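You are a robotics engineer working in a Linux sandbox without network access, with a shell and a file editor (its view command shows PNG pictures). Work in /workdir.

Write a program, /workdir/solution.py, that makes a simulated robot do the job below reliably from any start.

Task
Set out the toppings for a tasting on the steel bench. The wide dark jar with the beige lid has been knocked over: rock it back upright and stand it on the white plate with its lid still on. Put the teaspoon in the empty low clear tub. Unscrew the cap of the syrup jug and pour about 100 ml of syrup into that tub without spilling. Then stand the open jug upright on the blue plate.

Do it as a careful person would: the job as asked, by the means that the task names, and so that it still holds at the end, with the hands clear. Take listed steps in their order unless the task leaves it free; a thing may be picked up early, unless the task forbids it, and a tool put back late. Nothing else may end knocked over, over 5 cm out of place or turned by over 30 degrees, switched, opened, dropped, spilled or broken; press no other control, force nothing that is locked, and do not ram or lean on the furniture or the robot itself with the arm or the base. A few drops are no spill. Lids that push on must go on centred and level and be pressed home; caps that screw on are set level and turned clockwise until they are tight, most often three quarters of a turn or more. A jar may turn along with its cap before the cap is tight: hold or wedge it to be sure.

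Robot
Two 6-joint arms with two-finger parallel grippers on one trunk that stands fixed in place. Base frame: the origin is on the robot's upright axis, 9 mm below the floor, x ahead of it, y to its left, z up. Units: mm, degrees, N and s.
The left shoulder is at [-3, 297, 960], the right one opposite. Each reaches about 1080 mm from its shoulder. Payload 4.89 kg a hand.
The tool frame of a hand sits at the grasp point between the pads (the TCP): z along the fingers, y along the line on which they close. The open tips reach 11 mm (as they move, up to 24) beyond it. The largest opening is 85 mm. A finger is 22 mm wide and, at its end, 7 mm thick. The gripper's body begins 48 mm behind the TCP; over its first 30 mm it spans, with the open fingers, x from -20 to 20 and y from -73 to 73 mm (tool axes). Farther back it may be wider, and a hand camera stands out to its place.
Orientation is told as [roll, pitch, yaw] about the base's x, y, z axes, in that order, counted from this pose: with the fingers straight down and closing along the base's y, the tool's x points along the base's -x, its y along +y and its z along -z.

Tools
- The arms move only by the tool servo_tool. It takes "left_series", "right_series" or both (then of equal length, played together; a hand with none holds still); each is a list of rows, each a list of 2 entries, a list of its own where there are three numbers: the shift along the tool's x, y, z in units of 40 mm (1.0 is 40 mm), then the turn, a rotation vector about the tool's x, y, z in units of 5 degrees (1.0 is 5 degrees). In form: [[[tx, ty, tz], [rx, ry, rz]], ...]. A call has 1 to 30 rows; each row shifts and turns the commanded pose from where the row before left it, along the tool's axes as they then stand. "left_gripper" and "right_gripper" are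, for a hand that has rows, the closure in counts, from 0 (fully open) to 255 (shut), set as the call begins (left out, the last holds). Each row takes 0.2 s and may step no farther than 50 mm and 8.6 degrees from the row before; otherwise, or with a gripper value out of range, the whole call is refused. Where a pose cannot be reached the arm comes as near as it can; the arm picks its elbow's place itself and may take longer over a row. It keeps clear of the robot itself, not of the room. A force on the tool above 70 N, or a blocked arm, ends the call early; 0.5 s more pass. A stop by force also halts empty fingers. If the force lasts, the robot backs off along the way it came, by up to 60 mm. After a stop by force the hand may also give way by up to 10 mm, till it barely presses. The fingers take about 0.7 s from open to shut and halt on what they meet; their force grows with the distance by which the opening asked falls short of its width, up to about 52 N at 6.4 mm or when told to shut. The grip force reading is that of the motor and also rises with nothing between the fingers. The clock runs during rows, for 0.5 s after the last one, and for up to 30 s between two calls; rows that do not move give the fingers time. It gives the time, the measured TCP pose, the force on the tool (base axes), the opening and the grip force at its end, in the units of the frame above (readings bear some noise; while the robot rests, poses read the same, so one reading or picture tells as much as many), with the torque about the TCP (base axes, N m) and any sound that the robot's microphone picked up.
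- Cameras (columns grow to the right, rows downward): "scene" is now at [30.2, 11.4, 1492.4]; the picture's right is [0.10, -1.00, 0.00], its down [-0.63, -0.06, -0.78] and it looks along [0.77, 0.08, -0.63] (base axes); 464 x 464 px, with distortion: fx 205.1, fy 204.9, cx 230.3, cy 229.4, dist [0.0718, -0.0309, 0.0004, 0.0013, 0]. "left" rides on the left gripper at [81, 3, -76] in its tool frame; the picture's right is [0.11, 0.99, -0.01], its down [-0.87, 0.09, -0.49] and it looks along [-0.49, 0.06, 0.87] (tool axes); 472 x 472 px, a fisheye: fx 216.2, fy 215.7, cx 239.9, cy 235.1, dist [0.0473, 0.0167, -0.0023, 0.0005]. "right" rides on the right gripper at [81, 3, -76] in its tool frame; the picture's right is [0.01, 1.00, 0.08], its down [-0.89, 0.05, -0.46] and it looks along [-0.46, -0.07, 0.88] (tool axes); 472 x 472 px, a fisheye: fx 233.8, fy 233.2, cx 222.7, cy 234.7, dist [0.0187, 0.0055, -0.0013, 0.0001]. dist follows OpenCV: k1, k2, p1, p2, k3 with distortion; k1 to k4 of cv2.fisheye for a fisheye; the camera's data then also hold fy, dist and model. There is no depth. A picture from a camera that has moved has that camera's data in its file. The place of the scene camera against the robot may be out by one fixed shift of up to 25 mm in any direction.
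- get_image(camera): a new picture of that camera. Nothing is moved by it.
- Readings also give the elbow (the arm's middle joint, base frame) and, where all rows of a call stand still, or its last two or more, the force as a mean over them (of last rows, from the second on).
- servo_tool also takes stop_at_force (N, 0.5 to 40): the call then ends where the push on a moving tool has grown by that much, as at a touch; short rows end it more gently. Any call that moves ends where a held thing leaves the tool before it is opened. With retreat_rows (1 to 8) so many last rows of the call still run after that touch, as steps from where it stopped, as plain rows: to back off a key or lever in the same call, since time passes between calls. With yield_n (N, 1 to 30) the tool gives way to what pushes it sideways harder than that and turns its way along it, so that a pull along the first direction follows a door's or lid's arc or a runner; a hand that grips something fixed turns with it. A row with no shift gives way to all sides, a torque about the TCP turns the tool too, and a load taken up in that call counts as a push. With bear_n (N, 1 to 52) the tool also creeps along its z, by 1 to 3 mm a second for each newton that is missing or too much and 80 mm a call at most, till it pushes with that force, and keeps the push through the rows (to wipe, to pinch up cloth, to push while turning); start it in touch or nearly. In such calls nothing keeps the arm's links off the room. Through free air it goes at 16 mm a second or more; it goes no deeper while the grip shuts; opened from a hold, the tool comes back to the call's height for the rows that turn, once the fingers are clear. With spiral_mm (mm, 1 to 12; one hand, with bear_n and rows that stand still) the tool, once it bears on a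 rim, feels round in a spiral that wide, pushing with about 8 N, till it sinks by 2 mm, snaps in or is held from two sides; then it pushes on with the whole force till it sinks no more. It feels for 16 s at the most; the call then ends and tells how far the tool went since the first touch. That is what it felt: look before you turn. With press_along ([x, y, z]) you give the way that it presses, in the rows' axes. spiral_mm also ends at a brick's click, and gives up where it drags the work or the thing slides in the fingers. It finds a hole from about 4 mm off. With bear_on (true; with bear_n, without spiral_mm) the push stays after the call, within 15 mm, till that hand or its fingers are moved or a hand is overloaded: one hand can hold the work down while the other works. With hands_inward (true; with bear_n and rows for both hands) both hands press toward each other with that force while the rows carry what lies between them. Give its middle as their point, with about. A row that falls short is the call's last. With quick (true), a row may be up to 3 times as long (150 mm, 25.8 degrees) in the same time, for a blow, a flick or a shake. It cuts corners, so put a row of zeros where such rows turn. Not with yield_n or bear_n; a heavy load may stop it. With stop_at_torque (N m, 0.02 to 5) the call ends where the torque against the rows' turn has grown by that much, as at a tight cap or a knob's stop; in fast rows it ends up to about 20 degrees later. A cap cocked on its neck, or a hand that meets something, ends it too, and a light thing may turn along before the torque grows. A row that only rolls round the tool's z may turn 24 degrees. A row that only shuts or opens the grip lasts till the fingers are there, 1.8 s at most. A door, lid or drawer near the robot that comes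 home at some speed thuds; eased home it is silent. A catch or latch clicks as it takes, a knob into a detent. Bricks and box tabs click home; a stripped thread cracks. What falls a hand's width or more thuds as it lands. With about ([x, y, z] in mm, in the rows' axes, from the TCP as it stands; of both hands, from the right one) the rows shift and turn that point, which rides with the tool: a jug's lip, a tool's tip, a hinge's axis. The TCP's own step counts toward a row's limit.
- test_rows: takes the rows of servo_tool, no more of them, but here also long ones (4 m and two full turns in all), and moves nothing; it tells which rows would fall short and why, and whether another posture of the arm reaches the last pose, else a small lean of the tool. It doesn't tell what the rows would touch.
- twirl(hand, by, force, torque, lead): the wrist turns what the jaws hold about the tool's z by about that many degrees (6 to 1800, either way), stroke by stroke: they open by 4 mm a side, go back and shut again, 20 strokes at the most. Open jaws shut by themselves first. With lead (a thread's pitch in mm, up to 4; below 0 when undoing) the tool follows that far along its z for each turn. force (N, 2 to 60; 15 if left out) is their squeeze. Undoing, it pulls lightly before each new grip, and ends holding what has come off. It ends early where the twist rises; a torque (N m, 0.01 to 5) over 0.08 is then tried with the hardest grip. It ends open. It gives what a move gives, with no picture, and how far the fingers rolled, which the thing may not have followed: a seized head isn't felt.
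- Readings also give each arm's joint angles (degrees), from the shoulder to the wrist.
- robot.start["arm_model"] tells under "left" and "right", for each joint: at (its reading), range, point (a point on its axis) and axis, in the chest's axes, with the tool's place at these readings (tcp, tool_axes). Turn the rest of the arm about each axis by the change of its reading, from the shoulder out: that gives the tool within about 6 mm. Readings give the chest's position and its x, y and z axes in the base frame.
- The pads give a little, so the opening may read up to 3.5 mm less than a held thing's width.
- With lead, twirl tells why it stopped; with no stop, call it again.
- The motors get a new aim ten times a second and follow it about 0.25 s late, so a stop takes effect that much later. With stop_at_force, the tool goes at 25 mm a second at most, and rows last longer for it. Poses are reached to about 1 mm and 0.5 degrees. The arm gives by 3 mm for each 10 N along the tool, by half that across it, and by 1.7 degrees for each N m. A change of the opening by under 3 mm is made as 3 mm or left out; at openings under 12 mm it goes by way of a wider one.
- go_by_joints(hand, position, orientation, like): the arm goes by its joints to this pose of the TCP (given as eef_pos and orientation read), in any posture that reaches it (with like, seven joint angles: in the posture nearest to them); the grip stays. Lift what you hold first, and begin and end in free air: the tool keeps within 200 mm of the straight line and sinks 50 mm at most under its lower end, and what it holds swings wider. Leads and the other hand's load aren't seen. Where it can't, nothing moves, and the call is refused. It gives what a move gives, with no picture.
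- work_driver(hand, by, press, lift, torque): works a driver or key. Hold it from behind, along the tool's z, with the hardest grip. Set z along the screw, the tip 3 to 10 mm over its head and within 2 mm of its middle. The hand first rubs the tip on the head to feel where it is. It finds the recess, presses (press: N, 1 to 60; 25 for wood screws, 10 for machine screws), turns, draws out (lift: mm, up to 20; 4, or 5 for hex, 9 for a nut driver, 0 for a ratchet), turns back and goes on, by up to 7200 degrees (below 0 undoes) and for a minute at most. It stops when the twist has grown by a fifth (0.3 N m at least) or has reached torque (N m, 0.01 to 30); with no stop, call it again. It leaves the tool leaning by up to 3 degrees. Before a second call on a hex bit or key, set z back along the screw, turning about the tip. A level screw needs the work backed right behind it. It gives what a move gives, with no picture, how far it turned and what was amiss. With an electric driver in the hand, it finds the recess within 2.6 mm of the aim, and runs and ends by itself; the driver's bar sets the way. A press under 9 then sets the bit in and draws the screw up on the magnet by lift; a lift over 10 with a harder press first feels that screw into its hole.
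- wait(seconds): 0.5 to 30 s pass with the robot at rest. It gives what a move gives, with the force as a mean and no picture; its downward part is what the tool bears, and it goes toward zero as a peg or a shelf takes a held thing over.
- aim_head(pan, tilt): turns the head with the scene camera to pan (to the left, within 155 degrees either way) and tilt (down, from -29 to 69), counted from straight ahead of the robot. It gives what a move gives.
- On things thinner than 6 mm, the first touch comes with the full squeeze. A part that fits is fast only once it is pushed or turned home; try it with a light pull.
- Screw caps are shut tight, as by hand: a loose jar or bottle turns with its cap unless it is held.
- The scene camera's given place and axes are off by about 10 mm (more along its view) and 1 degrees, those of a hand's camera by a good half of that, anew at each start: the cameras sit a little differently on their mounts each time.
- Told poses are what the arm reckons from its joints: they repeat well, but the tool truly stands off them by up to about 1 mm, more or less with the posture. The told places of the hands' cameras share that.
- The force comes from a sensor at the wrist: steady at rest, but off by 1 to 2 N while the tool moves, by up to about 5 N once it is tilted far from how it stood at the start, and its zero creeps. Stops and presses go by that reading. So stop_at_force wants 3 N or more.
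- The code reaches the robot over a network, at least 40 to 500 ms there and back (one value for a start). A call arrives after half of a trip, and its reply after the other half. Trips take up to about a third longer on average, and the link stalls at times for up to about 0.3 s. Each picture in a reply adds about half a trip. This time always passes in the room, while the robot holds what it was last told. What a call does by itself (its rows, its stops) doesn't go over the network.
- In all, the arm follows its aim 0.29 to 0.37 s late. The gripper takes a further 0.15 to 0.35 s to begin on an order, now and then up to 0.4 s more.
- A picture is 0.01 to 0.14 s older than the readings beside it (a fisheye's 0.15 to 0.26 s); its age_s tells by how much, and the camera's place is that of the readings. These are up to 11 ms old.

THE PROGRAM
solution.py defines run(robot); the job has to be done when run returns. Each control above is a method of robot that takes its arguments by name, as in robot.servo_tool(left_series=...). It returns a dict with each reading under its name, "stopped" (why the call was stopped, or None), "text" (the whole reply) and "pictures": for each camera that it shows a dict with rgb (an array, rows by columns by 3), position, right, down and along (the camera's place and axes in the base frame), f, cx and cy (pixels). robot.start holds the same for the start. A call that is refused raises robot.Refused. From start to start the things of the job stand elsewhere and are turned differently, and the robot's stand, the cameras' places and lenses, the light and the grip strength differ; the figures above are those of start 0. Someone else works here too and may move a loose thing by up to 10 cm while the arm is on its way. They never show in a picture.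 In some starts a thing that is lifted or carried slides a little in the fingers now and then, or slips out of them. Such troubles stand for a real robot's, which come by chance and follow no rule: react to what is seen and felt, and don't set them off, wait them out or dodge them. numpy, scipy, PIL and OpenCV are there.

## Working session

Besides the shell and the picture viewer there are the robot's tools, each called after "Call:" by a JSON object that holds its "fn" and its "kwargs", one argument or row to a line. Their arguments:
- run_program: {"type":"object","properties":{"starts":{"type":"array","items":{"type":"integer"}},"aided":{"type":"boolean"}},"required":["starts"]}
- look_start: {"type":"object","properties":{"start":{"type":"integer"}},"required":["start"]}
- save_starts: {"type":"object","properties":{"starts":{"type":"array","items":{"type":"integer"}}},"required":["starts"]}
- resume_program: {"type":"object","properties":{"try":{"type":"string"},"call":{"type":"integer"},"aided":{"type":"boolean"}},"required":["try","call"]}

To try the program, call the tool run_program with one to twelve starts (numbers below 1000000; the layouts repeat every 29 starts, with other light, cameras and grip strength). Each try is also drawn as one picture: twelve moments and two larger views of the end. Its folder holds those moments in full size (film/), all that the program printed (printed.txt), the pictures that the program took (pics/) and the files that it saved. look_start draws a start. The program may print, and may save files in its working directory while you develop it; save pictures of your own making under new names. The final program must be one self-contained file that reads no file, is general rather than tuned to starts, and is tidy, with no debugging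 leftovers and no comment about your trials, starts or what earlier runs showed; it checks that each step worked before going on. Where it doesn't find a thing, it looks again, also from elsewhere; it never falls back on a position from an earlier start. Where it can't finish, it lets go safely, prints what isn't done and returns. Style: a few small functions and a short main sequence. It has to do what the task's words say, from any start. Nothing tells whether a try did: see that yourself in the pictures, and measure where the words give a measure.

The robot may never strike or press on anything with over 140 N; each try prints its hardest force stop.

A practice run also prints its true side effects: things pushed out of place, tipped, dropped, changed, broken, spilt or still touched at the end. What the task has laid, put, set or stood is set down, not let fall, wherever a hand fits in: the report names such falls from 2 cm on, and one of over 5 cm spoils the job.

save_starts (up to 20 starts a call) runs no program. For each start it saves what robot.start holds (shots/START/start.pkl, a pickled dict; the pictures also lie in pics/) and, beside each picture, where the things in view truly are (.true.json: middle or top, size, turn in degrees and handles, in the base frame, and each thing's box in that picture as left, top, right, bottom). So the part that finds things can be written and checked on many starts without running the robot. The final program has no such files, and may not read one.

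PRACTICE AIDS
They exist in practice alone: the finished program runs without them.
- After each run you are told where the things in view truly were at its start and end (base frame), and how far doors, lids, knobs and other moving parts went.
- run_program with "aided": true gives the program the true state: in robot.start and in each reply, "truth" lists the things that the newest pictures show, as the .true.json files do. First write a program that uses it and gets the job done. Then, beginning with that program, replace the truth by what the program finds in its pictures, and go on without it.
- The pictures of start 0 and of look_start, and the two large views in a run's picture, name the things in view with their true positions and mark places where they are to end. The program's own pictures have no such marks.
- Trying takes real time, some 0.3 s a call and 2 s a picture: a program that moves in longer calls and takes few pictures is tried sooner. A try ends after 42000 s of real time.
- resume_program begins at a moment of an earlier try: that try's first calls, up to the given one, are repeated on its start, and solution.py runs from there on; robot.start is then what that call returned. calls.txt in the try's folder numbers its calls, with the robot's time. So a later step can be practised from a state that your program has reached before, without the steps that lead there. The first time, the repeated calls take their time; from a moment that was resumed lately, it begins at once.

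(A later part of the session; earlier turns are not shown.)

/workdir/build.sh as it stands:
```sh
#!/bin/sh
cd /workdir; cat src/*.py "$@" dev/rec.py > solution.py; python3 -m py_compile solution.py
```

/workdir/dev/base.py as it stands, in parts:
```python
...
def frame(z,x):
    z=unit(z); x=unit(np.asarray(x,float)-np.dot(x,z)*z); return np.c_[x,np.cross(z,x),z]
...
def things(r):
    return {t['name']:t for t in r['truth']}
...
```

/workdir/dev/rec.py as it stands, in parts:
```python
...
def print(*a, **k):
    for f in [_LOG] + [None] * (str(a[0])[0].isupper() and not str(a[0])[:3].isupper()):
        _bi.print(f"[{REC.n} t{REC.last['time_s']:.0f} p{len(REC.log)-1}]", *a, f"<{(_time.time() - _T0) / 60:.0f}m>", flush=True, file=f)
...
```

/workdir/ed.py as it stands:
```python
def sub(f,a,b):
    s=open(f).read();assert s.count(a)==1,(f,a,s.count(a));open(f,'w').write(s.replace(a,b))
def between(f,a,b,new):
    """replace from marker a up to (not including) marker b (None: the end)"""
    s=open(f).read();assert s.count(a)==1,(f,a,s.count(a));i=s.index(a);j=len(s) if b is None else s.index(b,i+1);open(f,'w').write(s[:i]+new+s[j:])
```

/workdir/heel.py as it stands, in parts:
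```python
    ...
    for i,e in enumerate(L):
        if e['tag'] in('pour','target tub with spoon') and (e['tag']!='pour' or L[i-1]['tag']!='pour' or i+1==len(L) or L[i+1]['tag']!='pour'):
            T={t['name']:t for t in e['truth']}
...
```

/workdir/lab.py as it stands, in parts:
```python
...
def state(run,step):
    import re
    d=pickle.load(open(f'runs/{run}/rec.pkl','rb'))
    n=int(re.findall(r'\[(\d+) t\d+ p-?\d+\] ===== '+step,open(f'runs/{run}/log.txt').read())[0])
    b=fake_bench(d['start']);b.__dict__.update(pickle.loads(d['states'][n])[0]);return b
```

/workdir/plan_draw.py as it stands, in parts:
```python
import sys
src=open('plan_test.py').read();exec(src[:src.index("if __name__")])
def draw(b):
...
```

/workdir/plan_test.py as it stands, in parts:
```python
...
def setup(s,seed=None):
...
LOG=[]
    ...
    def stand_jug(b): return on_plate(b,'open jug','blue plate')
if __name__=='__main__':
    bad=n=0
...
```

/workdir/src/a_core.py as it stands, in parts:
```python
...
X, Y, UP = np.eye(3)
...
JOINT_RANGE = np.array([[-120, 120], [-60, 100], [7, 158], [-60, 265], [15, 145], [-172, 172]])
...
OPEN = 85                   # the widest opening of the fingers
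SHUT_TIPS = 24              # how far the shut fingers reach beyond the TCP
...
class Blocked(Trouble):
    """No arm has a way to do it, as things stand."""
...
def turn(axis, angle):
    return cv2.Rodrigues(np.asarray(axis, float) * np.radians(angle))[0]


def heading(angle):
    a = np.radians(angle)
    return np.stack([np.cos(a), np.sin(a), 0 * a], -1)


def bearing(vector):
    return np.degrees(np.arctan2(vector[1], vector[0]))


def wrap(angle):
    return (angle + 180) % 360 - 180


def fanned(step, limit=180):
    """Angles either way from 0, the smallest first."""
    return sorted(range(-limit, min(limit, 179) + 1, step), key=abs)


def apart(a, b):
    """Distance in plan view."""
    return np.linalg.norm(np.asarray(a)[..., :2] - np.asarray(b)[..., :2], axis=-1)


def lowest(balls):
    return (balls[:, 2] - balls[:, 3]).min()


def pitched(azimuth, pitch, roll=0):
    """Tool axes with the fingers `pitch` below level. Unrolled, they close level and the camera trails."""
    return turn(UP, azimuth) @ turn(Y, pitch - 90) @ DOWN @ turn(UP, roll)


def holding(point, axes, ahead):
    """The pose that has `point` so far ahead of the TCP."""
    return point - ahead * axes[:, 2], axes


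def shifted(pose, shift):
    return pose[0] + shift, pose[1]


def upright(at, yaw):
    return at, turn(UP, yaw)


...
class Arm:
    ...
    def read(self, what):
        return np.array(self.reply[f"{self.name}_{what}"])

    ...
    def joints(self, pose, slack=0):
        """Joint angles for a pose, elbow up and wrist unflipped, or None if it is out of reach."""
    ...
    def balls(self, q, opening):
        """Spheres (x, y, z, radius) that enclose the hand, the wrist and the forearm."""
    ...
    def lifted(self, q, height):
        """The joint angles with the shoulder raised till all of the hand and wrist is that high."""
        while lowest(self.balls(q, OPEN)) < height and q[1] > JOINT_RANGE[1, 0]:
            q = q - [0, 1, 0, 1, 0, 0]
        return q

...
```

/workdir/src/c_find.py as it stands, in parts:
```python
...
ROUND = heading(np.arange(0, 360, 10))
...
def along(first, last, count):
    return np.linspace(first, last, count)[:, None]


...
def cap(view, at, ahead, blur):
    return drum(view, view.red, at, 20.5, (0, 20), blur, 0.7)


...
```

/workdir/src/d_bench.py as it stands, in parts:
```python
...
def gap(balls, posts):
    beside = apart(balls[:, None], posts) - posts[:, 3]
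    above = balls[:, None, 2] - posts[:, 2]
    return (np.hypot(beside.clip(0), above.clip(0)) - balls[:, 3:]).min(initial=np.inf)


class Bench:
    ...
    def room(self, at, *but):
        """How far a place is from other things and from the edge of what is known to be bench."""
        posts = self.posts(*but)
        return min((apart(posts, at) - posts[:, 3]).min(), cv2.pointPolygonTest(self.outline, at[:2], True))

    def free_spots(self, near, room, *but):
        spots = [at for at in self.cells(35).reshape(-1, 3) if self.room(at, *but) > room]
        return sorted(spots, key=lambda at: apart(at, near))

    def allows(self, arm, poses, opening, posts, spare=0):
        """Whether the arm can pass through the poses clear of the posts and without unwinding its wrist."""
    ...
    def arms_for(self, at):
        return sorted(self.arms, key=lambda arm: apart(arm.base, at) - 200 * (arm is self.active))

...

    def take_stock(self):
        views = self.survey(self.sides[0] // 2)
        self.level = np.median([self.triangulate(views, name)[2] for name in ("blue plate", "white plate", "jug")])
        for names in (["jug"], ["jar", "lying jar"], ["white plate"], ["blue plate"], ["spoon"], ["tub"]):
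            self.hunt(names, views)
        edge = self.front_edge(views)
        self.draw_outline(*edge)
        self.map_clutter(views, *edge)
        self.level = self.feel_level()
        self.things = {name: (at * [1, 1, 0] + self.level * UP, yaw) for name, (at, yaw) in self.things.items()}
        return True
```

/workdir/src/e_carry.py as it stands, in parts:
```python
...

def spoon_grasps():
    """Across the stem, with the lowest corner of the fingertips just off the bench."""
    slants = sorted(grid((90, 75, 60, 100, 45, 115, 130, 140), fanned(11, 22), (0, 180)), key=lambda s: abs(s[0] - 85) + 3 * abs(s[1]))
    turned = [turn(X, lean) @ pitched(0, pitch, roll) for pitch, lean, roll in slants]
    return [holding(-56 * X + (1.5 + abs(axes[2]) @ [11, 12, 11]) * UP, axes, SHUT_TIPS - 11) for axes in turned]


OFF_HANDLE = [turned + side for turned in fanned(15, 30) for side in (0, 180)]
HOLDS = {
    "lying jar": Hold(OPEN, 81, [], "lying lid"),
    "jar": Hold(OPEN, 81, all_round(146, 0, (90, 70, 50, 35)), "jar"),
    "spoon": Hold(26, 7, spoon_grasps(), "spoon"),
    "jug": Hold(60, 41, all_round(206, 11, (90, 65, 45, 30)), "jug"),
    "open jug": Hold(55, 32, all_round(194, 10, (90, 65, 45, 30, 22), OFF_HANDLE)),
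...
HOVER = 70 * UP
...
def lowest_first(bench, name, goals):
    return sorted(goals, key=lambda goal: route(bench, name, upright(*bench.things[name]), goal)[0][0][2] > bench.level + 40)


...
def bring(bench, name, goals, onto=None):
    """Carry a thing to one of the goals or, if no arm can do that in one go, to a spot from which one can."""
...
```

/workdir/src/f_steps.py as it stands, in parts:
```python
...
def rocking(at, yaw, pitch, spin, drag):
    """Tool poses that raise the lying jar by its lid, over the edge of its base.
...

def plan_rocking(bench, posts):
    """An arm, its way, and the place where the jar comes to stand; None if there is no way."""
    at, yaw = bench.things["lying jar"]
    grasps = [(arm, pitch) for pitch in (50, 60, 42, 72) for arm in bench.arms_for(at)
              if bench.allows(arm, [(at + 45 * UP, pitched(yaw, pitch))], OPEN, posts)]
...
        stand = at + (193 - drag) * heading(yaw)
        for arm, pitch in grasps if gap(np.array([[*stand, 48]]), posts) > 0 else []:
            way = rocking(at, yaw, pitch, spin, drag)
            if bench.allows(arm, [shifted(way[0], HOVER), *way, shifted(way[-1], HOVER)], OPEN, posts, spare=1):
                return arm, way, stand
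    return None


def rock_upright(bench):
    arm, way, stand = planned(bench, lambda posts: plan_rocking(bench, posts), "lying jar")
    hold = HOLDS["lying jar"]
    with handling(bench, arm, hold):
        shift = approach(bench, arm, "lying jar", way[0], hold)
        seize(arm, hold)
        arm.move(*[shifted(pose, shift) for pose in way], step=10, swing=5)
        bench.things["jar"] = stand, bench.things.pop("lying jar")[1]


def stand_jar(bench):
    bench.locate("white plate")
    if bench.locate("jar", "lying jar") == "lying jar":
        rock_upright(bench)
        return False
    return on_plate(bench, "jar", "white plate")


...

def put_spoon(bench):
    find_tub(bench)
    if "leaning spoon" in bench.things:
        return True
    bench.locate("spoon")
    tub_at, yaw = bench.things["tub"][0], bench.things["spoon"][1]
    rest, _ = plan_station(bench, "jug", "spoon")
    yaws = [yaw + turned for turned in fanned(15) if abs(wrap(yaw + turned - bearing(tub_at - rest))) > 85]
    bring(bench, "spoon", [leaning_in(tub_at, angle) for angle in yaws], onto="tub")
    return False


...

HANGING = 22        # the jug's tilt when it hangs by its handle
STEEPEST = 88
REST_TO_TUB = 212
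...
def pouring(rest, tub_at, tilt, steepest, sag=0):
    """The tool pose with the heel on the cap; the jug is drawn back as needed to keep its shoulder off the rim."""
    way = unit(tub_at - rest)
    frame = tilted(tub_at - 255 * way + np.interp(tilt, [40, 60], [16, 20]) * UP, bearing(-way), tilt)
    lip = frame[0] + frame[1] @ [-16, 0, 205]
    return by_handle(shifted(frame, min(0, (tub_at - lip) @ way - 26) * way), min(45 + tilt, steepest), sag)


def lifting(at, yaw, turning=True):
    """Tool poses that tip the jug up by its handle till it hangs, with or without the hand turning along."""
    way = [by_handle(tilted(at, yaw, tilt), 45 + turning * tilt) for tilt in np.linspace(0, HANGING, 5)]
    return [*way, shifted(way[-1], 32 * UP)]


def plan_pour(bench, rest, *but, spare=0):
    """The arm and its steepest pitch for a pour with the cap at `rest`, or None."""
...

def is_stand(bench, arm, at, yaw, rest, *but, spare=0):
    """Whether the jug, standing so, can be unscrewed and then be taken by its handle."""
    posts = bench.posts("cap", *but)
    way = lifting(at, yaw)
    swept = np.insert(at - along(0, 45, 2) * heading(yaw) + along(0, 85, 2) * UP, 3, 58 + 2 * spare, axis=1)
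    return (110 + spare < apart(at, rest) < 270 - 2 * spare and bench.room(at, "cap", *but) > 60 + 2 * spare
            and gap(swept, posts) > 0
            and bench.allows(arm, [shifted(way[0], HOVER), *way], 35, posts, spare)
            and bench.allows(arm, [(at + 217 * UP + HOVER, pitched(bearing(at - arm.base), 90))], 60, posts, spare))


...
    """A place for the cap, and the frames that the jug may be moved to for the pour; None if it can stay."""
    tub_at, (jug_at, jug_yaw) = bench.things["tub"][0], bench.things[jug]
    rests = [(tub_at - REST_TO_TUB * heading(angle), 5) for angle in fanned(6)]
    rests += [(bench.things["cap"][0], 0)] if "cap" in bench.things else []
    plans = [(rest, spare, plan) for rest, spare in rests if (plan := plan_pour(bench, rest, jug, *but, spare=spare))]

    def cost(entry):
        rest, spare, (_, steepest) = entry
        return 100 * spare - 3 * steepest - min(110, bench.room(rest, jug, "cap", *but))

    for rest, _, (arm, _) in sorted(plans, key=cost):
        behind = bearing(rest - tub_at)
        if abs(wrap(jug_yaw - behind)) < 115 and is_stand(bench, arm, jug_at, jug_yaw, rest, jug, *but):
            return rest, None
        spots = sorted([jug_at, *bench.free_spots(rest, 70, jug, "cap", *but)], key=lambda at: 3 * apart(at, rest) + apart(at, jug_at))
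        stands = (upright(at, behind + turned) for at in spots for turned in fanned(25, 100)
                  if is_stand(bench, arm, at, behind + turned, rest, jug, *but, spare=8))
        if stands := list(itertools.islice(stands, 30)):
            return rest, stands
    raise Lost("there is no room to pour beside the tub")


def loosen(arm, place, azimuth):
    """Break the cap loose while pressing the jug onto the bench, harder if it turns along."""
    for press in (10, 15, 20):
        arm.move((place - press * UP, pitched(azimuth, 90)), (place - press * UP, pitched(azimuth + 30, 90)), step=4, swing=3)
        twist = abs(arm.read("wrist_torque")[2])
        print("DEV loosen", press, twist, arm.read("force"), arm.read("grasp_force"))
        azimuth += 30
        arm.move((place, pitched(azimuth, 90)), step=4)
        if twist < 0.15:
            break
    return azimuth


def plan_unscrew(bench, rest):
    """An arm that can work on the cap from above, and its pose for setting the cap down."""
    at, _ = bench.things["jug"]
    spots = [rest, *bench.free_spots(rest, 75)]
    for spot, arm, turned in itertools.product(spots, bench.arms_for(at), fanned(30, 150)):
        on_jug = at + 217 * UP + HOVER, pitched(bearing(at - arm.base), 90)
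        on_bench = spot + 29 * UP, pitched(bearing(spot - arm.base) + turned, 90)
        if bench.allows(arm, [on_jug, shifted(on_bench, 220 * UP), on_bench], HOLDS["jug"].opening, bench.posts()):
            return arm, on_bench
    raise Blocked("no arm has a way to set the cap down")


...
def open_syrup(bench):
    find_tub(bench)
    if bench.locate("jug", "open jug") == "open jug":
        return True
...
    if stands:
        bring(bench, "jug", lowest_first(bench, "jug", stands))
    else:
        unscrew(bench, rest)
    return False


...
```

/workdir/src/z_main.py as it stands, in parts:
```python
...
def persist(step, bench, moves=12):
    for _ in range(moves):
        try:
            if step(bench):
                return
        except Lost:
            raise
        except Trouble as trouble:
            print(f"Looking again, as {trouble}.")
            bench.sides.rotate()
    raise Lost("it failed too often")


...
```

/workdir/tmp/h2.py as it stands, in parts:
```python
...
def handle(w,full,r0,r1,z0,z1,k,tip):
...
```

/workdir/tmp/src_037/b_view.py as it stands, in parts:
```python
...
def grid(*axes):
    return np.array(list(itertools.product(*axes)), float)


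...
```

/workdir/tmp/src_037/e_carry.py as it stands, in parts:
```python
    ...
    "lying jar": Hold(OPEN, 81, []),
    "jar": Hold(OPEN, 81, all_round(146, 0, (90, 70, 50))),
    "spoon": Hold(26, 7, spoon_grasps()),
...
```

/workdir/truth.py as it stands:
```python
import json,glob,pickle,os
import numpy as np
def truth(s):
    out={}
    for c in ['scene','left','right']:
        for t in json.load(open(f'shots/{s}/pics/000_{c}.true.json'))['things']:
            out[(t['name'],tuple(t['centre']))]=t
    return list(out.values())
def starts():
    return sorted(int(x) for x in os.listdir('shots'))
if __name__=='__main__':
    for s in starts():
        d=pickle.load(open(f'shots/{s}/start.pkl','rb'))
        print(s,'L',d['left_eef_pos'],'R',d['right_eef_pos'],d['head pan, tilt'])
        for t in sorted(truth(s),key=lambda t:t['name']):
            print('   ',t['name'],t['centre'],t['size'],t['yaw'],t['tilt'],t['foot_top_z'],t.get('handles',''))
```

View /workdir/tmp/m.png

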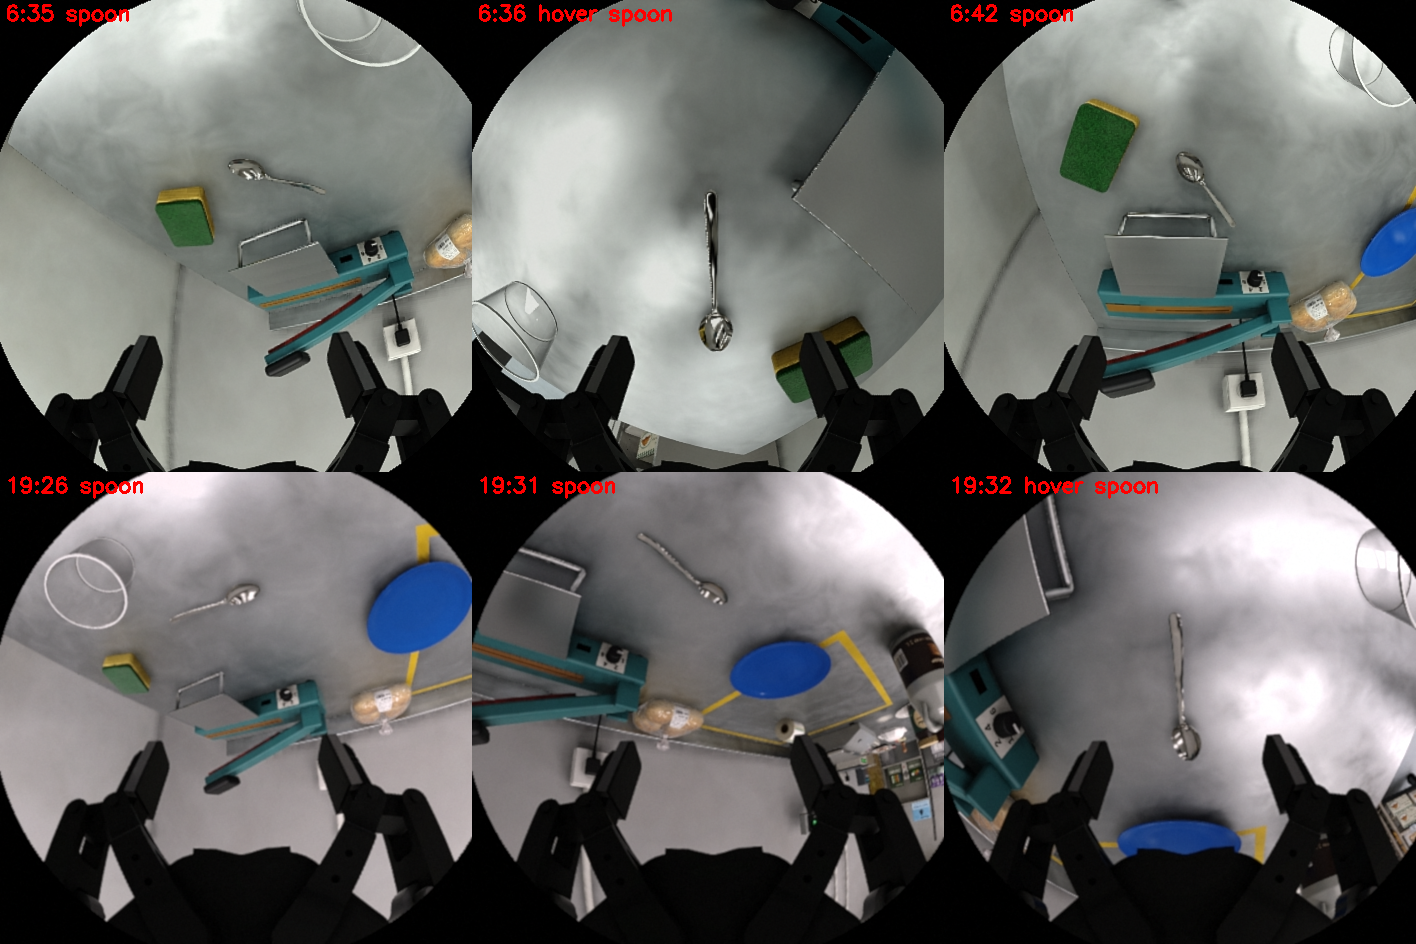

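```bash
cd /workdir && python3 - <<'E'
from ed import *
sub('src/a_core.py','''        """The joint angles with the shoulder raised till all of the hand and wrist is that high."""
        while lowest(self.balls(q, OPEN)) < height and q[1] > JOINT_RANGE[1, 0]:
            q = q - [0, 1, 0, 1, 0, 0]
''','''        """The joint angles with the upper arm, then the forearm raised till all of the hand is that high."""
        while lowest(self.balls(q, OPEN)) < height and q[1] + q[2] > 0:
            q = q - ([0, 1, 0, 1, 0, 0] if q[1] > -10 else [0, 0, 1, 1, 0, 0])
''')
between('src/e_carry.py','def spoon_grasps','OFF_HANDLE =','''def spoon_grasps():
    """Across the stem, with the lowest corner of the fingertips just off the bench."""
    slants = grid((90, 75, 60, 100, 45, 115, 130, 140), fanned(11, 22), (0, 180))
    slants = sorted(slants, key=lambda slant: abs(slant[0] - 85) + 3 * abs(slant[1]))
    turned = [turn(X, lean) @ pitched(0, pitch, roll) for pitch, lean, roll in slants]
    return [holding(-back * X + (1.5 + abs(axes[2]) @ [11, 12, 11]) * UP, axes, SHUT_TIPS - 11)
            for back in (56, 34, 78) for axes in turned]


''')
sub('src/e_carry.py','(90, 70, 50, 35)','(90, 70, 50)')
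between('src/f_steps.py','def plan_rocking','def rock_upright','''def plan_rocking(bench, posts):
    """An arm, its way, and the place where the jar comes to stand; None if there is no way."""
    at, yaw = bench.things["lying jar"]
    grasps = [(arm, pitch) for pitch in (50, 60, 42, 72) for arm in bench.arms_for(at)
              if bench.allows(arm, [(at + 45 * UP, pitched(yaw, pitch))], OPEN, posts)]
    for spin, drag in sorted(grid(fanned(45, 135), range(0, 151, 50)), key=lambda way: abs(way) @ [2, 1]):
        stand = at + (193 - drag) * heading(yaw)
        if gap(np.array([[*stand, 48]]), posts) < 0 or all(apart(stand, arm.base) > 975 for arm in bench.arms):
            continue
        for arm, pitch in grasps:
            way = rocking(at, yaw, pitch, spin, drag)
            if bench.allows(arm, [shifted(way[0], HOVER), *way, shifted(way[-1], HOVER)], OPEN, posts, spare=1):
                return arm, way, stand
    return None


''')
sub('src/d_bench.py','''    def take_stock(self):
''','''    def reconsider(self, trouble):
        """Next time look from another side and, if the way seemed blocked, guess the clutter to be smaller."""
        self.sides.rotate()
        if isinstance(trouble, Blocked):
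            self.clutter[:, 2:] = np.maximum(self.clutter[:, 2:] - [8, 2], [self.level + 15, 5])

    def take_stock(self):
''')
sub('src/z_main.py','bench.sides.rotate()','bench.reconsider(trouble)')
E
python3 plan_draw.py "[(2,29),(3,0),(3,21),(0,21)]"; cat > tmp/x.py <<'E'
src=open('plan_test.py').read();exec(src[:src.index("if __name__")])
b=state('040_start6','put_spoon');b.things['spoon']=np.array([881,-613,b.level]),209
put_spoon(b);print(LOG)
E
python3 tmp/x.py; python3 plan_draw.py "[(2,29),(3,0),(3,21),(0,21)]"
```

```text
['spoon>tub(r p75 h75 d262)']
```

View /workdir/tmp/m.png

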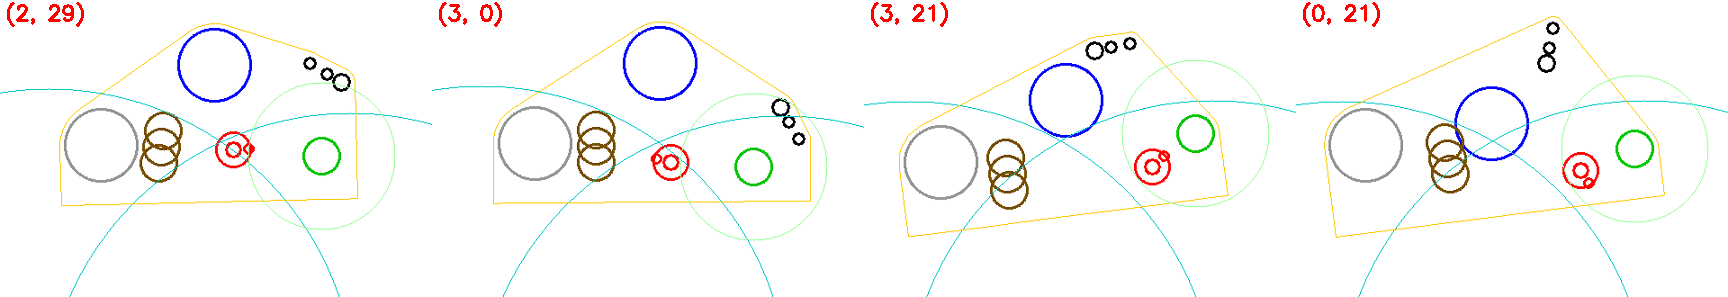

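```bash
cd /workdir && cat > tmp/x.py <<'E'
src=open('plan_test.py').read();exec(src[:src.index("if __name__")])
for k,s in[(2,29),(3,0)]:
    b=setup(s,k);stand_jar(b);stand_jar(b);t=b.things['tub'][0];print(t,b.facing)
    for a in range(-132,-30,12):
        rest=t-212*heading(a)
        print(a,round(b.room(rest,'tub','jug','spoon')),(p:=plan_pour(b,rest,'jug','spoon',spare=5)) and (p[0].name,p[1]),[arm.joints(pouring(rest,t,tilt,88),90).round().astype(int)[2:].tolist() for arm in b.arms for tilt in(22,88)])
E
python3 tmp/x.py
```

```text
[ 782.62 -280.76  859.  ] 4.6
-132 81 None [[0, 48, 102, -31], [54, 95, 91, -44], [0, 59, 69, 65], [0, 73, 88, 81]]
-120 81 None [[0, 49, 105, -40], [56, 96, 92, -55], [0, 63, 68, 76], [0, 73, 88, 93]]
-108 100 None [[0, 51, 108, -49], [59, 98, 92, -67], [0, 66, 67, 89], [0, 73, 88, 105]]
-96 132 None [[0, 53, 110, -59], [62, 99, 92, -79], [16, 78, 67, 102], [0, 74, 88, 117]]
-84 119 None [[20, 66, 112, -70], [66, 101, 92, -91], [46, 98, 69, 117], [0, 74, 88, 130]]
-72 75 ('right', 100) [[49, 84, 113, -82], [69, 103, 92, -103], [61, 110, 72, 132], [0, 74, 89, 142]]
-60 33 None [[67, 97, 113, -94], [72, 105, 92, -115], [70, 118, 77, 148], [0, 74, 89, 155]]
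-48 -6 None [[82, 107, 112, -109], [75, 106, 92, -128], [74, 123, 83, 164], [0, 74, 90, 168]]
-36 -39 None [[94, 117, 109, -124], [77, 107, 91, -140], [73, 123, 90, -179], [0, 74, 90, -179]]
[ 758.11 -270.96  859.  ] 5.6
-132 76 None [[0, 47, 102, -31], [60, 97, 91, -43], [0, 59, 69, 65], [0, 72, 88, 81]]
-120 87 None [[0, 49, 105, -39], [62, 98, 92, -55], [0, 62, 68, 76], [0, 73, 88, 93]]
-108 114 None [[0, 50, 108, -48], [64, 100, 92, -66], [0, 65, 67, 89], [0, 73, 88, 105]]
-96 140 None [[0, 52, 110, -58], [67, 101, 92, -78], [32, 86, 67, 102], [0, 73, 88, 118]]
-84 96 ('right', 100) [[29, 70, 112, -68], [70, 103, 92, -90], [54, 102, 69, 117], [0, 73, 88, 130]]
-72 52 None [[53, 85, 113, -80], [73, 105, 92, -102], [67, 112, 72, 132], [0, 73, 89, 143]]
-60 9 None [[70, 97, 113, -93], [76, 106, 92, -114], [75, 120, 77, 148], [0, 74, 89, 155]]
-48 -29 None [[84, 107, 112, -107], [79, 107, 92, -127], [79, 124, 84, 165], [0, 74, 90, 168]]
-36 -62 None [[96, 116, 110, -122], [81, 109, 91, -139], [78, 125, 91, -179], [0, 74, 90, -179]]
```

```bash
cd /workdir && python3 - <<'E'
from ed import *
between('src/f_steps.py','def is_stand','def loosen','''def is_stand(bench, arm, at, yaw, rest, *but, spare=0):
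    """Whether the jug, standing so, can be taken by its handle and lifted onto the cap."""
    posts, way = bench.posts("cap", *but), lifting(at, yaw)
    swept = np.insert(at - along(0, 45, 2) * heading(yaw) + along(0, 85, 2) * UP, 3, 58 + 2 * spare, axis=1)
    return (110 + spare < apart(at, rest) < 270 - 2 * spare and bench.room(at, "cap", *but) > 60 + 2 * spare
            and gap(swept, posts) > 0 and bench.allows(arm, [shifted(way[0], HOVER), *way], 35, posts, spare))


def cap_rests(bench, *but):
    """Places for the cap from which an arm can pour, each with that arm, the best first."""
    rests = [(bench.things["tub"][0] - REST_TO_TUB * heading(angle), 5) for angle in fanned(4)]
    rests += [(bench.things["cap"][0], 0)] if "cap" in bench.things else []
    plans = [(100 * spare - 3 * plan[1] - min(110, bench.room(rest, "cap", *but)), rest, plan[0])
             for rest, spare in rests if (plan := plan_pour(bench, rest, *but, spare=spare))]
    return [plan[1:] for plan in sorted(plans, key=lambda plan: plan[0])]


def plan_station(bench, jug, *but):
    """A place for the cap, and the frames that the jug may be moved to for the pour; none if it can stay."""
    jug_at, jug_yaw = bench.things[jug]
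    for rest, arm in cap_rests(bench, jug, *but):
        behind = bearing(rest - bench.things["tub"][0])
        if abs(wrap(jug_yaw - behind)) < 115 and is_stand(bench, arm, jug_at, jug_yaw, rest, jug, *but):
            return rest, []
        spots = [jug_at, *bench.free_spots(rest, 70, jug, "cap", *but)]
        spots.sort(key=lambda at: 3 * apart(at, rest) + apart(at, jug_at))
        stands = (upright(at, behind + turned) for at in spots for turned in fanned(25, 100)
                  if is_stand(bench, arm, at, behind + turned, rest, jug, *but, spare=8))
        if stands := list(itertools.islice(stands, 40)):
            return rest, stands
    raise Blocked("there is no room to pour beside the tub")


def over_cap(arm, at):
    return at + 217 * UP + HOVER, pitched(bearing(at - arm.base), 90)


def can_unscrew(bench, at, spare=0):
    return any(bench.allows(arm, [over_cap(arm, at)], OPEN, bench.posts("jug"), spare) for arm in bench.arms)


''')
sub('src/f_steps.py','''        on_jug = at + 217 * UP + HOVER, pitched(bearing(at - arm.base), 90)
''','')
sub('src/f_steps.py','''        if bench.allows(arm, [on_jug, shifted(on_bench, 220 * UP), on_bench], HOLDS["jug"].opening, bench.posts()):
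''','''        way = [over_cap(arm, at), shifted(on_bench, 220 * UP), on_bench]
        if bench.allows(arm, way, HOLDS["jug"].opening, bench.posts()):
''')
sub('src/f_steps.py','''    rest, stands = plan_station(bench, "jug")
''','''    (at, yaw), (rest, stands) = bench.things["jug"], plan_station(bench, "jug")
    if not can_unscrew(bench, at):
        stands += [upright(spot, yaw) for spot in bench.free_spots(at, 80, "jug")]
    stands = [stand for stand in stands if can_unscrew(bench, stand[0], spare=12)]
''')
sub('src/f_steps.py','bring(bench, "jug", lowest_first(bench, "jug", stands))','bring(bench, "jug", lowest_first(bench, "jug", stands[:40]))')
E
(python3 plan_test.py "[1,2,3,4]" > tmp/plan1.txt 2>&1 &) ; python3 plan_test.py "[5,6,7,8]" | cut -c1-250; sleep 20; cut -c1-250 tmp/plan1.txt
```

```text
6 24 0s FAIL no arm has a way to move the jug
7 0 1s rock(l p50 d143) jar>whi(l p90 h34 d194) spoon>tub(r p90 h75 d194) jug>(r p65 h14 d43) FAIL no arm has a way to set the cap down
7 29 2s rock(l p50 d193) jar>whi(l p70 h34 d240) spoon>tub(r p90 h75 d171) jug>(r p65 h14 d115) FAIL no arm has a way to set the cap down
8 0 6s rock(l p50 d143) jar>whi(l p90 h34 d236) spoon>tub(r p90 h75 d224) jug>(r p65 h14 d131) unscrew FAIL no arm has a way to move the cap
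8 15 59s rock(l p50 d193) jar>whi(l p70 h34 d194) spoon>tub(r p80 h75 d164) jug>(r p65 h14 d107) unscrew FAIL no arm has a way to move the cap
8 29 7s rock(l p50 d193) jar>whi(l p70 h34 d233) spoon>tub(r p75 h75 d174) jug>(r p65 h14 d124) unscrew FAIL no arm has a way to move the cap
6 of 128
1 0 9s rock(l p50 d193) jar>whi(l p70 h34 d254) spoon>tub(r p75 h75 d260) jug>(l p65 h14 d71) unscrew FAIL no arm has a way to move the cap
1 15 25s rock(l p50 d193) jar>whi(l p70 h34 d236) spoon>tub(r p80 h75 d208) jug>(r p65 h14 d191) unscrew FAIL no arm has a way to move the cap
2 29 1s rock(l p50 d193) jar>whi(l p70 h34 d219) spoon>tub(r p68 h75 d225) jug>(l p65 h14 d120) FAIL no arm has a way to set the cap down
3 0 13s rock(l p50 d193) jar>whi(l p70 h34 d207) spoon>tub(r p90 h75 d176) jug>(r p65 h14 d102) unscrew FAIL no arm has a way to move the cap
3 21 2s rock(l p42 d143) jar>whi(l p90 h34 d184) FAIL no arm has a way to move the spoon
3 29 8s rock(l p50 d193) jar>whi(l p70 h34 d204) spoon>tub(r p90 h75 d205) jug>(l p65 h14 d92) unscrew FAIL no arm has a way to move the cap
6 of 128
```

```bash
cd /workdir && python3 - <<'E'
from ed import *
between('src/f_steps.py','def over_cap','def loosen','')
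between('src/f_steps.py','def is_stand','def cap_rests','''def over_cap(arm, at):
    return at + 217 * UP + HOVER, pitched(bearing(at - arm.base), 90)


def is_stand(bench, arm, at, yaw, rest, *but, spare=0):
    """Whether the jug, standing so, can be unscrewed and then be lifted onto the cap by its handle."""
    posts, way = bench.posts("cap", *but), lifting(at, yaw)
    swept = np.insert(at - along(0, 45, 2) * heading(yaw) + along(0, 85, 2) * UP, 3, 58 + 2 * spare, axis=1)
    return (110 + spare < apart(at, rest) < 270 - 2 * spare and bench.room(at, "cap", *but) > 60 + 2 * spare
            and gap(swept, posts) > 0 and bench.allows(arm, [shifted(way[0], HOVER), *way], 35, posts, spare)
            and ("cap" in bench.things or bench.allows(arm, [over_cap(arm, at)], 60, posts, spare)))


''')
sub('src/f_steps.py','''    (at, yaw), (rest, stands) = bench.things["jug"], plan_station(bench, "jug")
    if not can_unscrew(bench, at):
        stands += [upright(spot, yaw) for spot in bench.free_spots(at, 80, "jug")]
    stands = [stand for stand in stands if can_unscrew(bench, stand[0], spare=12)]
''','''    rest, stands = plan_station(bench, "jug")
''')
sub('src/f_steps.py','stands[:40]','stands')
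sub('src/f_steps.py','min(45 + tilt, steepest), sag)','pitch, sag)')
sub('src/f_steps.py','''    lip = frame[0] + frame[1] @ [-16, 0, 205]
''','''    lip = frame[0] + frame[1] @ [-16, 0, 205]
    pitch = np.interp(tilt, [HANGING, 100 - HANDLE_PITCH], [HANDLE_PITCH + HANGING, steepest])
''')
sub('src/f_steps.py','45 + turning * tilt','HANDLE_PITCH + turning * tilt')
sub('src/f_steps.py','''HANGING = 22 ''','''HANDLE_PITCH = 58   # of the hand as it takes the handle
HANGING = 22 ''')
E
(python3 plan_test.py "[1,2,3,4]" > tmp/plan1.txt 2>&1 &) ; python3 plan_test.py "[5,6,7,8]" | cut -c1-250; sleep 20; cut -c1-250 tmp/plan1.txt
```

```text
5 40 4s jug>(l p90 h14 d118) rock(l p60 d43) jar>whi(l p70 h34 d251) FAIL there is no room to pour beside the tub
6 4 12s rock(l p50 d193) jar>whi(l p70 h34 d321) spoon>tub(r p90 h75 d212) jug>(l p90 h14 d113) unscrew open jug>(l p90 h14 d37) FAIL no arm has a way to move the cap
6 24 0s FAIL no arm has a way to move the jug
7 33 1s rock(l p50 d193) jar>whi(l p70 h34 d246) FAIL there is no room to pour beside the tub
8 0 2s rock(l p50 d143) jar>whi(l p90 h34 d236) FAIL there is no room to pour beside the tub
8 25 1s jar>whi(l p70 h34 d166) FAIL there is no room to pour beside the tub
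6 of 128
1 4 1s rock(l p50 d143) jar>whi(l p70 h34 d236) FAIL there is no room to pour beside the tub
1 33 1s rock(l p50 d143) jar>whi(l p70 h34 d327) FAIL there is no room to pour beside the tub
2 4 1s rock(l p50 d143) jar>whi(l p90 h34 d228) FAIL there is no room to pour beside the tub
2 29 2s rock(l p50 d193) jar>whi(l p70 h34 d219) FAIL there is no room to pour beside the tub
3 0 2s rock(l p50 d193) jar>whi(l p70 h34 d207) FAIL there is no room to pour beside the tub
3 21 3s rock(l p42 d143) jar>whi(l p90 h34 d184) FAIL no arm has a way to move the spoon
4 0 10s rock(l p50 d143) jar>whi(l p70 h34 d243) spoon>tub(r p90 h75 d221) jug>(r p65 h14 d146) unscrew open jug>(l p90 h14 d1) FAIL no arm has a way to move the cap
7 of 128
```

```bash
cd /workdir && python3 - <<'E'
from ed import *
sub('src/f_steps.py','pitch, sag)\n\n\ndef lifting','min(45 + tilt, steepest), sag)\n\n\ndef lifting')
sub('src/f_steps.py','''    pitch = np.interp(tilt, [HANGING, 100 - HANDLE_PITCH], [HANDLE_PITCH + HANGING, steepest])
''','')
sub('src/f_steps.py','HANDLE_PITCH + turning * tilt','45 + turning * tilt')
sub('src/f_steps.py','''HANDLE_PITCH = 58   # of the hand as it takes the handle
''','')
E
(python3 plan_test.py "[1,2,3,4]" > tmp/plan1.txt 2>&1 &) ; python3 plan_test.py "[5,6,7,8]" | cut -c1-250; sleep 20; cut -c1-250 tmp/plan1.txt
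```

```text
5 40 4s jug>(l p90 h14 d118) rock(l p60 d43) jar>whi(l p70 h34 d251) FAIL there is no room to pour beside the tub
6 24 0s FAIL no arm has a way to move the jug
7 33 1s rock(l p50 d193) jar>whi(l p70 h34 d246) FAIL there is no room to pour beside the tub
8 0 9s rock(l p50 d143) jar>whi(l p90 h34 d236) spoon>tub(r p90 h75 d224) jug>(r p65 h14 d131) unscrew open jug>(l p90 h14 d2) FAIL no arm has a way to move the cap
8 25 1s jar>whi(l p70 h34 d166) FAIL there is no room to pour beside the tub
5 of 128
2 4 1s rock(l p50 d143) jar>whi(l p90 h34 d228) FAIL there is no room to pour beside the tub
2 29 2s rock(l p50 d193) jar>whi(l p70 h34 d219) FAIL there is no room to pour beside the tub
3 0 1s rock(l p50 d193) jar>whi(l p70 h34 d207) FAIL there is no room to pour beside the tub
3 21 2s rock(l p42 d143) jar>whi(l p90 h34 d184) FAIL no arm has a way to move the spoon
4 of 128
```

```bash
cd /workdir && python3 - <<'E'
from ed import *
between('src/f_steps.py','def cap_rests','def loosen','''def cap_rests(bench, *but):
    """Places for the cap from which an arm can pour, the best first, each with that arm and the margin to plan with."""
    ring = bench.things["tub"][0] - REST_TO_TUB * heading(np.array(fanned(4)))
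    lying = [bench.things["cap"][0]] if "cap" in bench.things else []
    for rests, spare, margin in ((lying, 0, 8), (lying, 0, 3), (ring, 5, 8), (ring, 2, 3)):
        plans = [(rest, *plan) for rest in rests if (plan := plan_pour(bench, rest, *but, spare=spare))]
        plans.sort(key=lambda plan: -3 * plan[2] - min(110, bench.room(plan[0], "cap", *but)))
        yield from ((rest, arm, margin) for rest, arm, _ in plans)


def plan_station(bench, jug, *but):
    """A place for the cap, and the frames that the jug may be moved to for the pour; none if it can stay."""
    jug_at, jug_yaw = bench.things[jug]
    for rest, arm, margin in cap_rests(bench, jug, *but):
        behind = bearing(rest - bench.things["tub"][0])
        if abs(wrap(jug_yaw - behind)) < 115 and is_stand(bench, arm, jug_at, jug_yaw, rest, jug, *but):
            return rest, []
        spots = [jug_at, *(rest + along(122, 242, 6)[:, None] * ROUND).reshape(-1, 3)]
        spots.sort(key=lambda at: 3 * apart(at, rest) + apart(at, jug_at))
        stands = (upright(at, behind + turned) for at in spots for turned in fanned(25, 100)
                  if is_stand(bench, arm, at, behind + turned, rest, jug, *but, spare=margin))
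        if stands := list(itertools.islice(stands, 60)):
            return rest, stands
    raise Blocked("there is no room to pour beside the tub")


''')
sub('src/f_steps.py','''    posts, way = bench.posts("cap", *but), lifting(at, yaw)
''','''    if not 110 + spare < apart(at, rest) < 270 - 2 * spare or bench.room(at, "cap", *but) < 60 + 2 * spare:
        return False
    posts, way = bench.posts("cap", *but), lifting(at, yaw)
''')
sub('src/f_steps.py','''(110 + spare < apart(at, rest) < 270 - 2 * spare and bench.room(at, "cap", *but) > 60 + 2 * spare
            and gap(swept''','(gap(swept')
E
(python3 plan_test.py "[1,2,3,4]" > tmp/plan1.txt 2>&1 &) ; python3 plan_test.py "[5,6,7,8]" | cut -c1-250; sleep 20; cut -c1-250 tmp/plan1.txt
```

```text
6 24 0s FAIL no arm has a way to move the jug
1 of 128
3 21 2s rock(l p42 d143) jar>whi(l p90 h34 d184) FAIL no arm has a way to move the spoon
1 of 128
```

```bash
cd /workdir && sed -i "s/'target tub with spoon')/'target tub') and 'pour' in(e['tag'],L[min(i+1,len(L)-1)]['tag'])/" heel.py && ./build.sh
```

```text
(no output)
```

Call:
{"fn": "run_program", "kwargs": {
  "starts": [14,24,22,2],
  "aided": true
}}

```text
start 14: the program ran to its end; ended at 627 s after 310 calls; force stops 0; side effects: none; picture: runs/041_start14/film.png
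truly, at the start (base frame, mm): hazelnut spread jar middle [827.0, 244.0, 899.0], turned 92.0 degrees; side plate middle [787.0, 477.0, 863.0], turned -162.0 degrees; maple syrup jug middle [770.0, -160.0, 955.0], turned -115.0 degrees; portion tub middle [752.0, -326.0, 883.0], turned -107.0 degrees; side plate middle [999.0, 29.0, 863.0], turned -93.0 degrees; teaspoon middle [1011.0, -446.0, 860.0], turned -142.0 degrees; jug cap middle [772.0, -156.0, 1051.0], turned -71.0 degrees; jar lid middle [757.0, 241.0, 899.0], turned 92.0 degrees
truly, at the end (base frame, mm): hazelnut spread jar middle [786.0, 479.0, 937.0], turned 101.0 degrees; side plate middle [787.0, 477.0, 863.0], turned -162.0 degrees; maple syrup jug middle [997.0, 33.0, 962.0], turned 162.0 degrees; portion tub middle [752.0, -326.0, 883.0], turned -107.0 degrees; side plate middle [999.0, 29.0, 863.0], turned -93.0 degrees; teaspoon middle [776.0, -328.0, 900.0], turned 170.0 degrees; mini oven door middle [128.0, -785.0, 1016.0], turned to -0.0 degrees (shut 0.0, open 88.0)
truly, parts that move: mini oven door turns from 0 (shut) to 88 (open) degrees: -0 at the start, -0 to -0 on the way, -0 at the end; sample drawer slides from 0 (shut) to 360 (open) mm: 0 at the start, 0 to 0 on the way, 0 at the end; sealer arm turns from 0 (shut) to 20 (open) degrees: -0 at the start, -0 to -0 on the way, -0 at the end; sealer time dial turns from 0 (shut) to 180 (open) degrees: 0 at the start, 0 to 0 on the way, 0 at the end; shop scale tare button slides from 0 (shut) to 2 (open) mm: -0 at the start, -0 to -0 on the way, -0 at the end; ticket drawer slides from 0 (shut) to 360 (open) mm: 0 at the start, 0 to 0 on the way, 0 at the end
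[209 t418 p38] Looking again, as the jug has slid in the fingers. <12m>
[309 t622 p62] The tasting is set out, with about 97 ml of syrup. <57m>

start 24: the program ran to its end; ended at 597 s after 313 calls; force stops 0; side effects: plate was pushed out of place; picture: runs/041_start24/film.png
truly, at the start (base frame, mm): hazelnut spread jar middle [692.0, -569.0, 901.0], turned -103.0 degrees; side plate middle [803.0, -436.0, 866.0], turned 121.0 degrees; maple syrup jug middle [562.0, -550.0, 958.0], turned -101.0 degrees; portion tub middle [381.0, -664.0, 886.0], turned 147.0 degrees; side plate middle [541.0, -838.0, 866.0], turned 155.0 degrees; teaspoon middle [182.0, -868.0, 863.0], turned -13.0 degrees; jug cap middle [563.0, -546.0, 1054.0], turned -45.0 degrees; jar lid middle [623.0, -554.0, 901.0], turned -103.0 degrees
truly, at the end (base frame, mm): hazelnut spread jar middle [818.0, -365.0, 939.0], turned -7.0 degrees; side plate middle [819.0, -364.0, 866.0], turned 126.0 degrees; maple syrup jug middle [543.0, -835.0, 964.0], turned 33.0 degrees; portion tub middle [382.0, -666.0, 886.0], turned 147.0 degrees; side plate middle [541.0, -838.0, 866.0], turned 155.0 degrees; teaspoon middle [372.0, -649.0, 901.0], turned -58.0 degrees; jug cap middle [552.0, -540.0, 866.0], turned 65.0 degrees
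truly, parts that move: sample drawer slides from 0 (shut) to 360 (open) mm: 0 at the start, 0 to 0 on the way, 0 at the end; shop scale tare button slides from 0 (shut) to 2 (open) mm: -0 at the start, -0 to -0 on the way, -0 at the end; sealer time dial turns from 0 (shut) to 180 (open) degrees: 0 at the start, 0 to 0 on the way, 0 at the end; sealer arm turns from 0 (shut) to 20 (open) degrees: -0 at the start, -0 to -0 on the way, -0 at the end; ticket drawer slides from 0 (shut) to 360 (open) mm: 0 at the start, 0 to 0 on the way, 0 at the end
[62 t122 p14] Looking again, as the jug was in the way. <3m>
[98 t190 p20] Looking again, as the right arm stopped in row 9 (right hand): the held thing left the tool; the commanded pose is now the measured one. <6m>
[312 t594 p63] The tasting is set out, with about 97 ml of syrup. <56m>

start 22: the program ran to its end; ended at 602 s after 294 calls; force stops 0; side effects: none; picture: runs/041_start22/film.png
truly, at the start (base frame, mm): hazelnut spread jar middle [818.0, 272.0, 900.0], turned 107.0 degrees; side plate middle [703.0, 431.0, 864.0], turned 171.0 degrees; maple syrup jug middle [892.0, -170.0, 957.0], turned -173.0 degrees; portion tub middle [851.0, -403.0, 885.0], turned 169.0 degrees; side plate middle [987.0, 75.0, 864.0], turned 14.0 degrees; teaspoon middle [914.0, -273.0, 861.0], turned 170.0 degrees
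truly, at the end (base frame, mm): hazelnut spread jar middle [705.0, 429.0, 938.0], turned 136.0 degrees; side plate middle [703.0, 431.0, 864.0], turned 171.0 degrees; maple syrup jug middle [992.0, 82.0, 963.0], turned 119.0 degrees; portion tub middle [847.0, -406.0, 885.0], turned 173.0 degrees; side plate middle [987.0, 75.0, 864.0], turned 14.0 degrees; teaspoon middle [872.0, -411.0, 901.0], turned 175.0 degrees; mini oven door middle [23.0, -720.0, 1018.0], turned to -0.0 degrees (shut 0.0, open 88.0); jar lid middle [705.0, 429.0, 1008.0], turned 137.0 degrees
truly, parts that move: mini oven door turns from 0 (shut) to 88 (open) degrees: -0 at the start, -0 to -0 on the way, -0 at the end; sealer time dial turns from 0 (shut) to 180 (open) degrees: 0 at the start, 0 to 0 on the way, 0 at the end; sealer arm turns from 0 (shut) to 20 (open) degrees: -0 at the start, -0 to -0 on the way, -0 at the end; sample drawer slides from 0 (shut) to 360 (open) mm: 0 at the start, 0 to 0 on the way, 0 at the end; shop scale tare button slides from 0 (shut) to 2 (open) mm: -0 at the start, -0 to -0 on the way, -0 at the end; ticket drawer slides from 0 (shut) to 360 (open) mm: 0 at the start, 0 to 0 on the way, 0 at the end
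[292 t593 p57] The tasting is set out, with about 97 ml of syrup. <63m>

start 2: the program ran to its end; ended at 704 s after 335 calls; force stops 0; side effects: none; picture: runs/041_start2/film.png
truly, at the start (base frame, mm): hazelnut spread jar middle [847.0, 104.0, 893.0], turned 92.0 degrees; side plate middle [810.0, 309.0, 857.0], turned -172.0 degrees; maple syrup jug middle [680.0, 95.0, 949.0], turned 94.0 degrees; portion tub middle [679.0, -362.0, 877.0], turned 46.0 degrees; side plate middle [981.0, -124.0, 857.0], turned -167.0 degrees; teaspoon middle [797.0, -397.0, 854.0], turned 47.0 degrees; jug cap middle [681.0, 92.0, 1045.0], turned 141.0 degrees; jar lid middle [777.0, 101.0, 893.0], turned 92.0 degrees
truly, at the end (base frame, mm): hazelnut spread jar middle [811.0, 307.0, 930.0], turned 108.0 degrees; side plate middle [810.0, 309.0, 857.0], turned -172.0 degrees; maple syrup jug middle [981.0, -121.0, 955.0], turned 129.0 degrees; portion tub middle [679.0, -362.0, 877.0], turned 46.0 degrees; side plate middle [981.0, -124.0, 857.0], turned -167.0 degrees; teaspoon middle [667.0, -380.0, 892.0], turned 44.0 degrees
truly, parts that move: sample drawer slides from 0 (shut) to 360 (open) mm: 0 at the start, 0 to 0 on the way, 0 at the end; shop scale tare button slides from 0 (shut) to 2 (open) mm: -0 at the start, -0 to -0 on the way, -0 at the end; sealer time dial turns from 0 (shut) to 180 (open) degrees: 0 at the start, 0 to 0 on the way, 0 at the end; sealer arm turns from 0 (shut) to 20 (open) degrees: -0 at the start, -0 to -0 on the way, -0 at the end; ticket drawer slides from 0 (shut) to 360 (open) mm: 0 at the start, 0 to 0 on the way, 0 at the end
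[68 t162 p14] Looking again, as the jug was in the way. <4m>
[305 t645 p59] Looking again, as the right arm stopped in row 8 (right hand): the held thing left the tool; the commanded pose is now the measured one. <57m>
[334 t698 p65] The tasting is set out, with about 98 ml of syrup. <59m>
```

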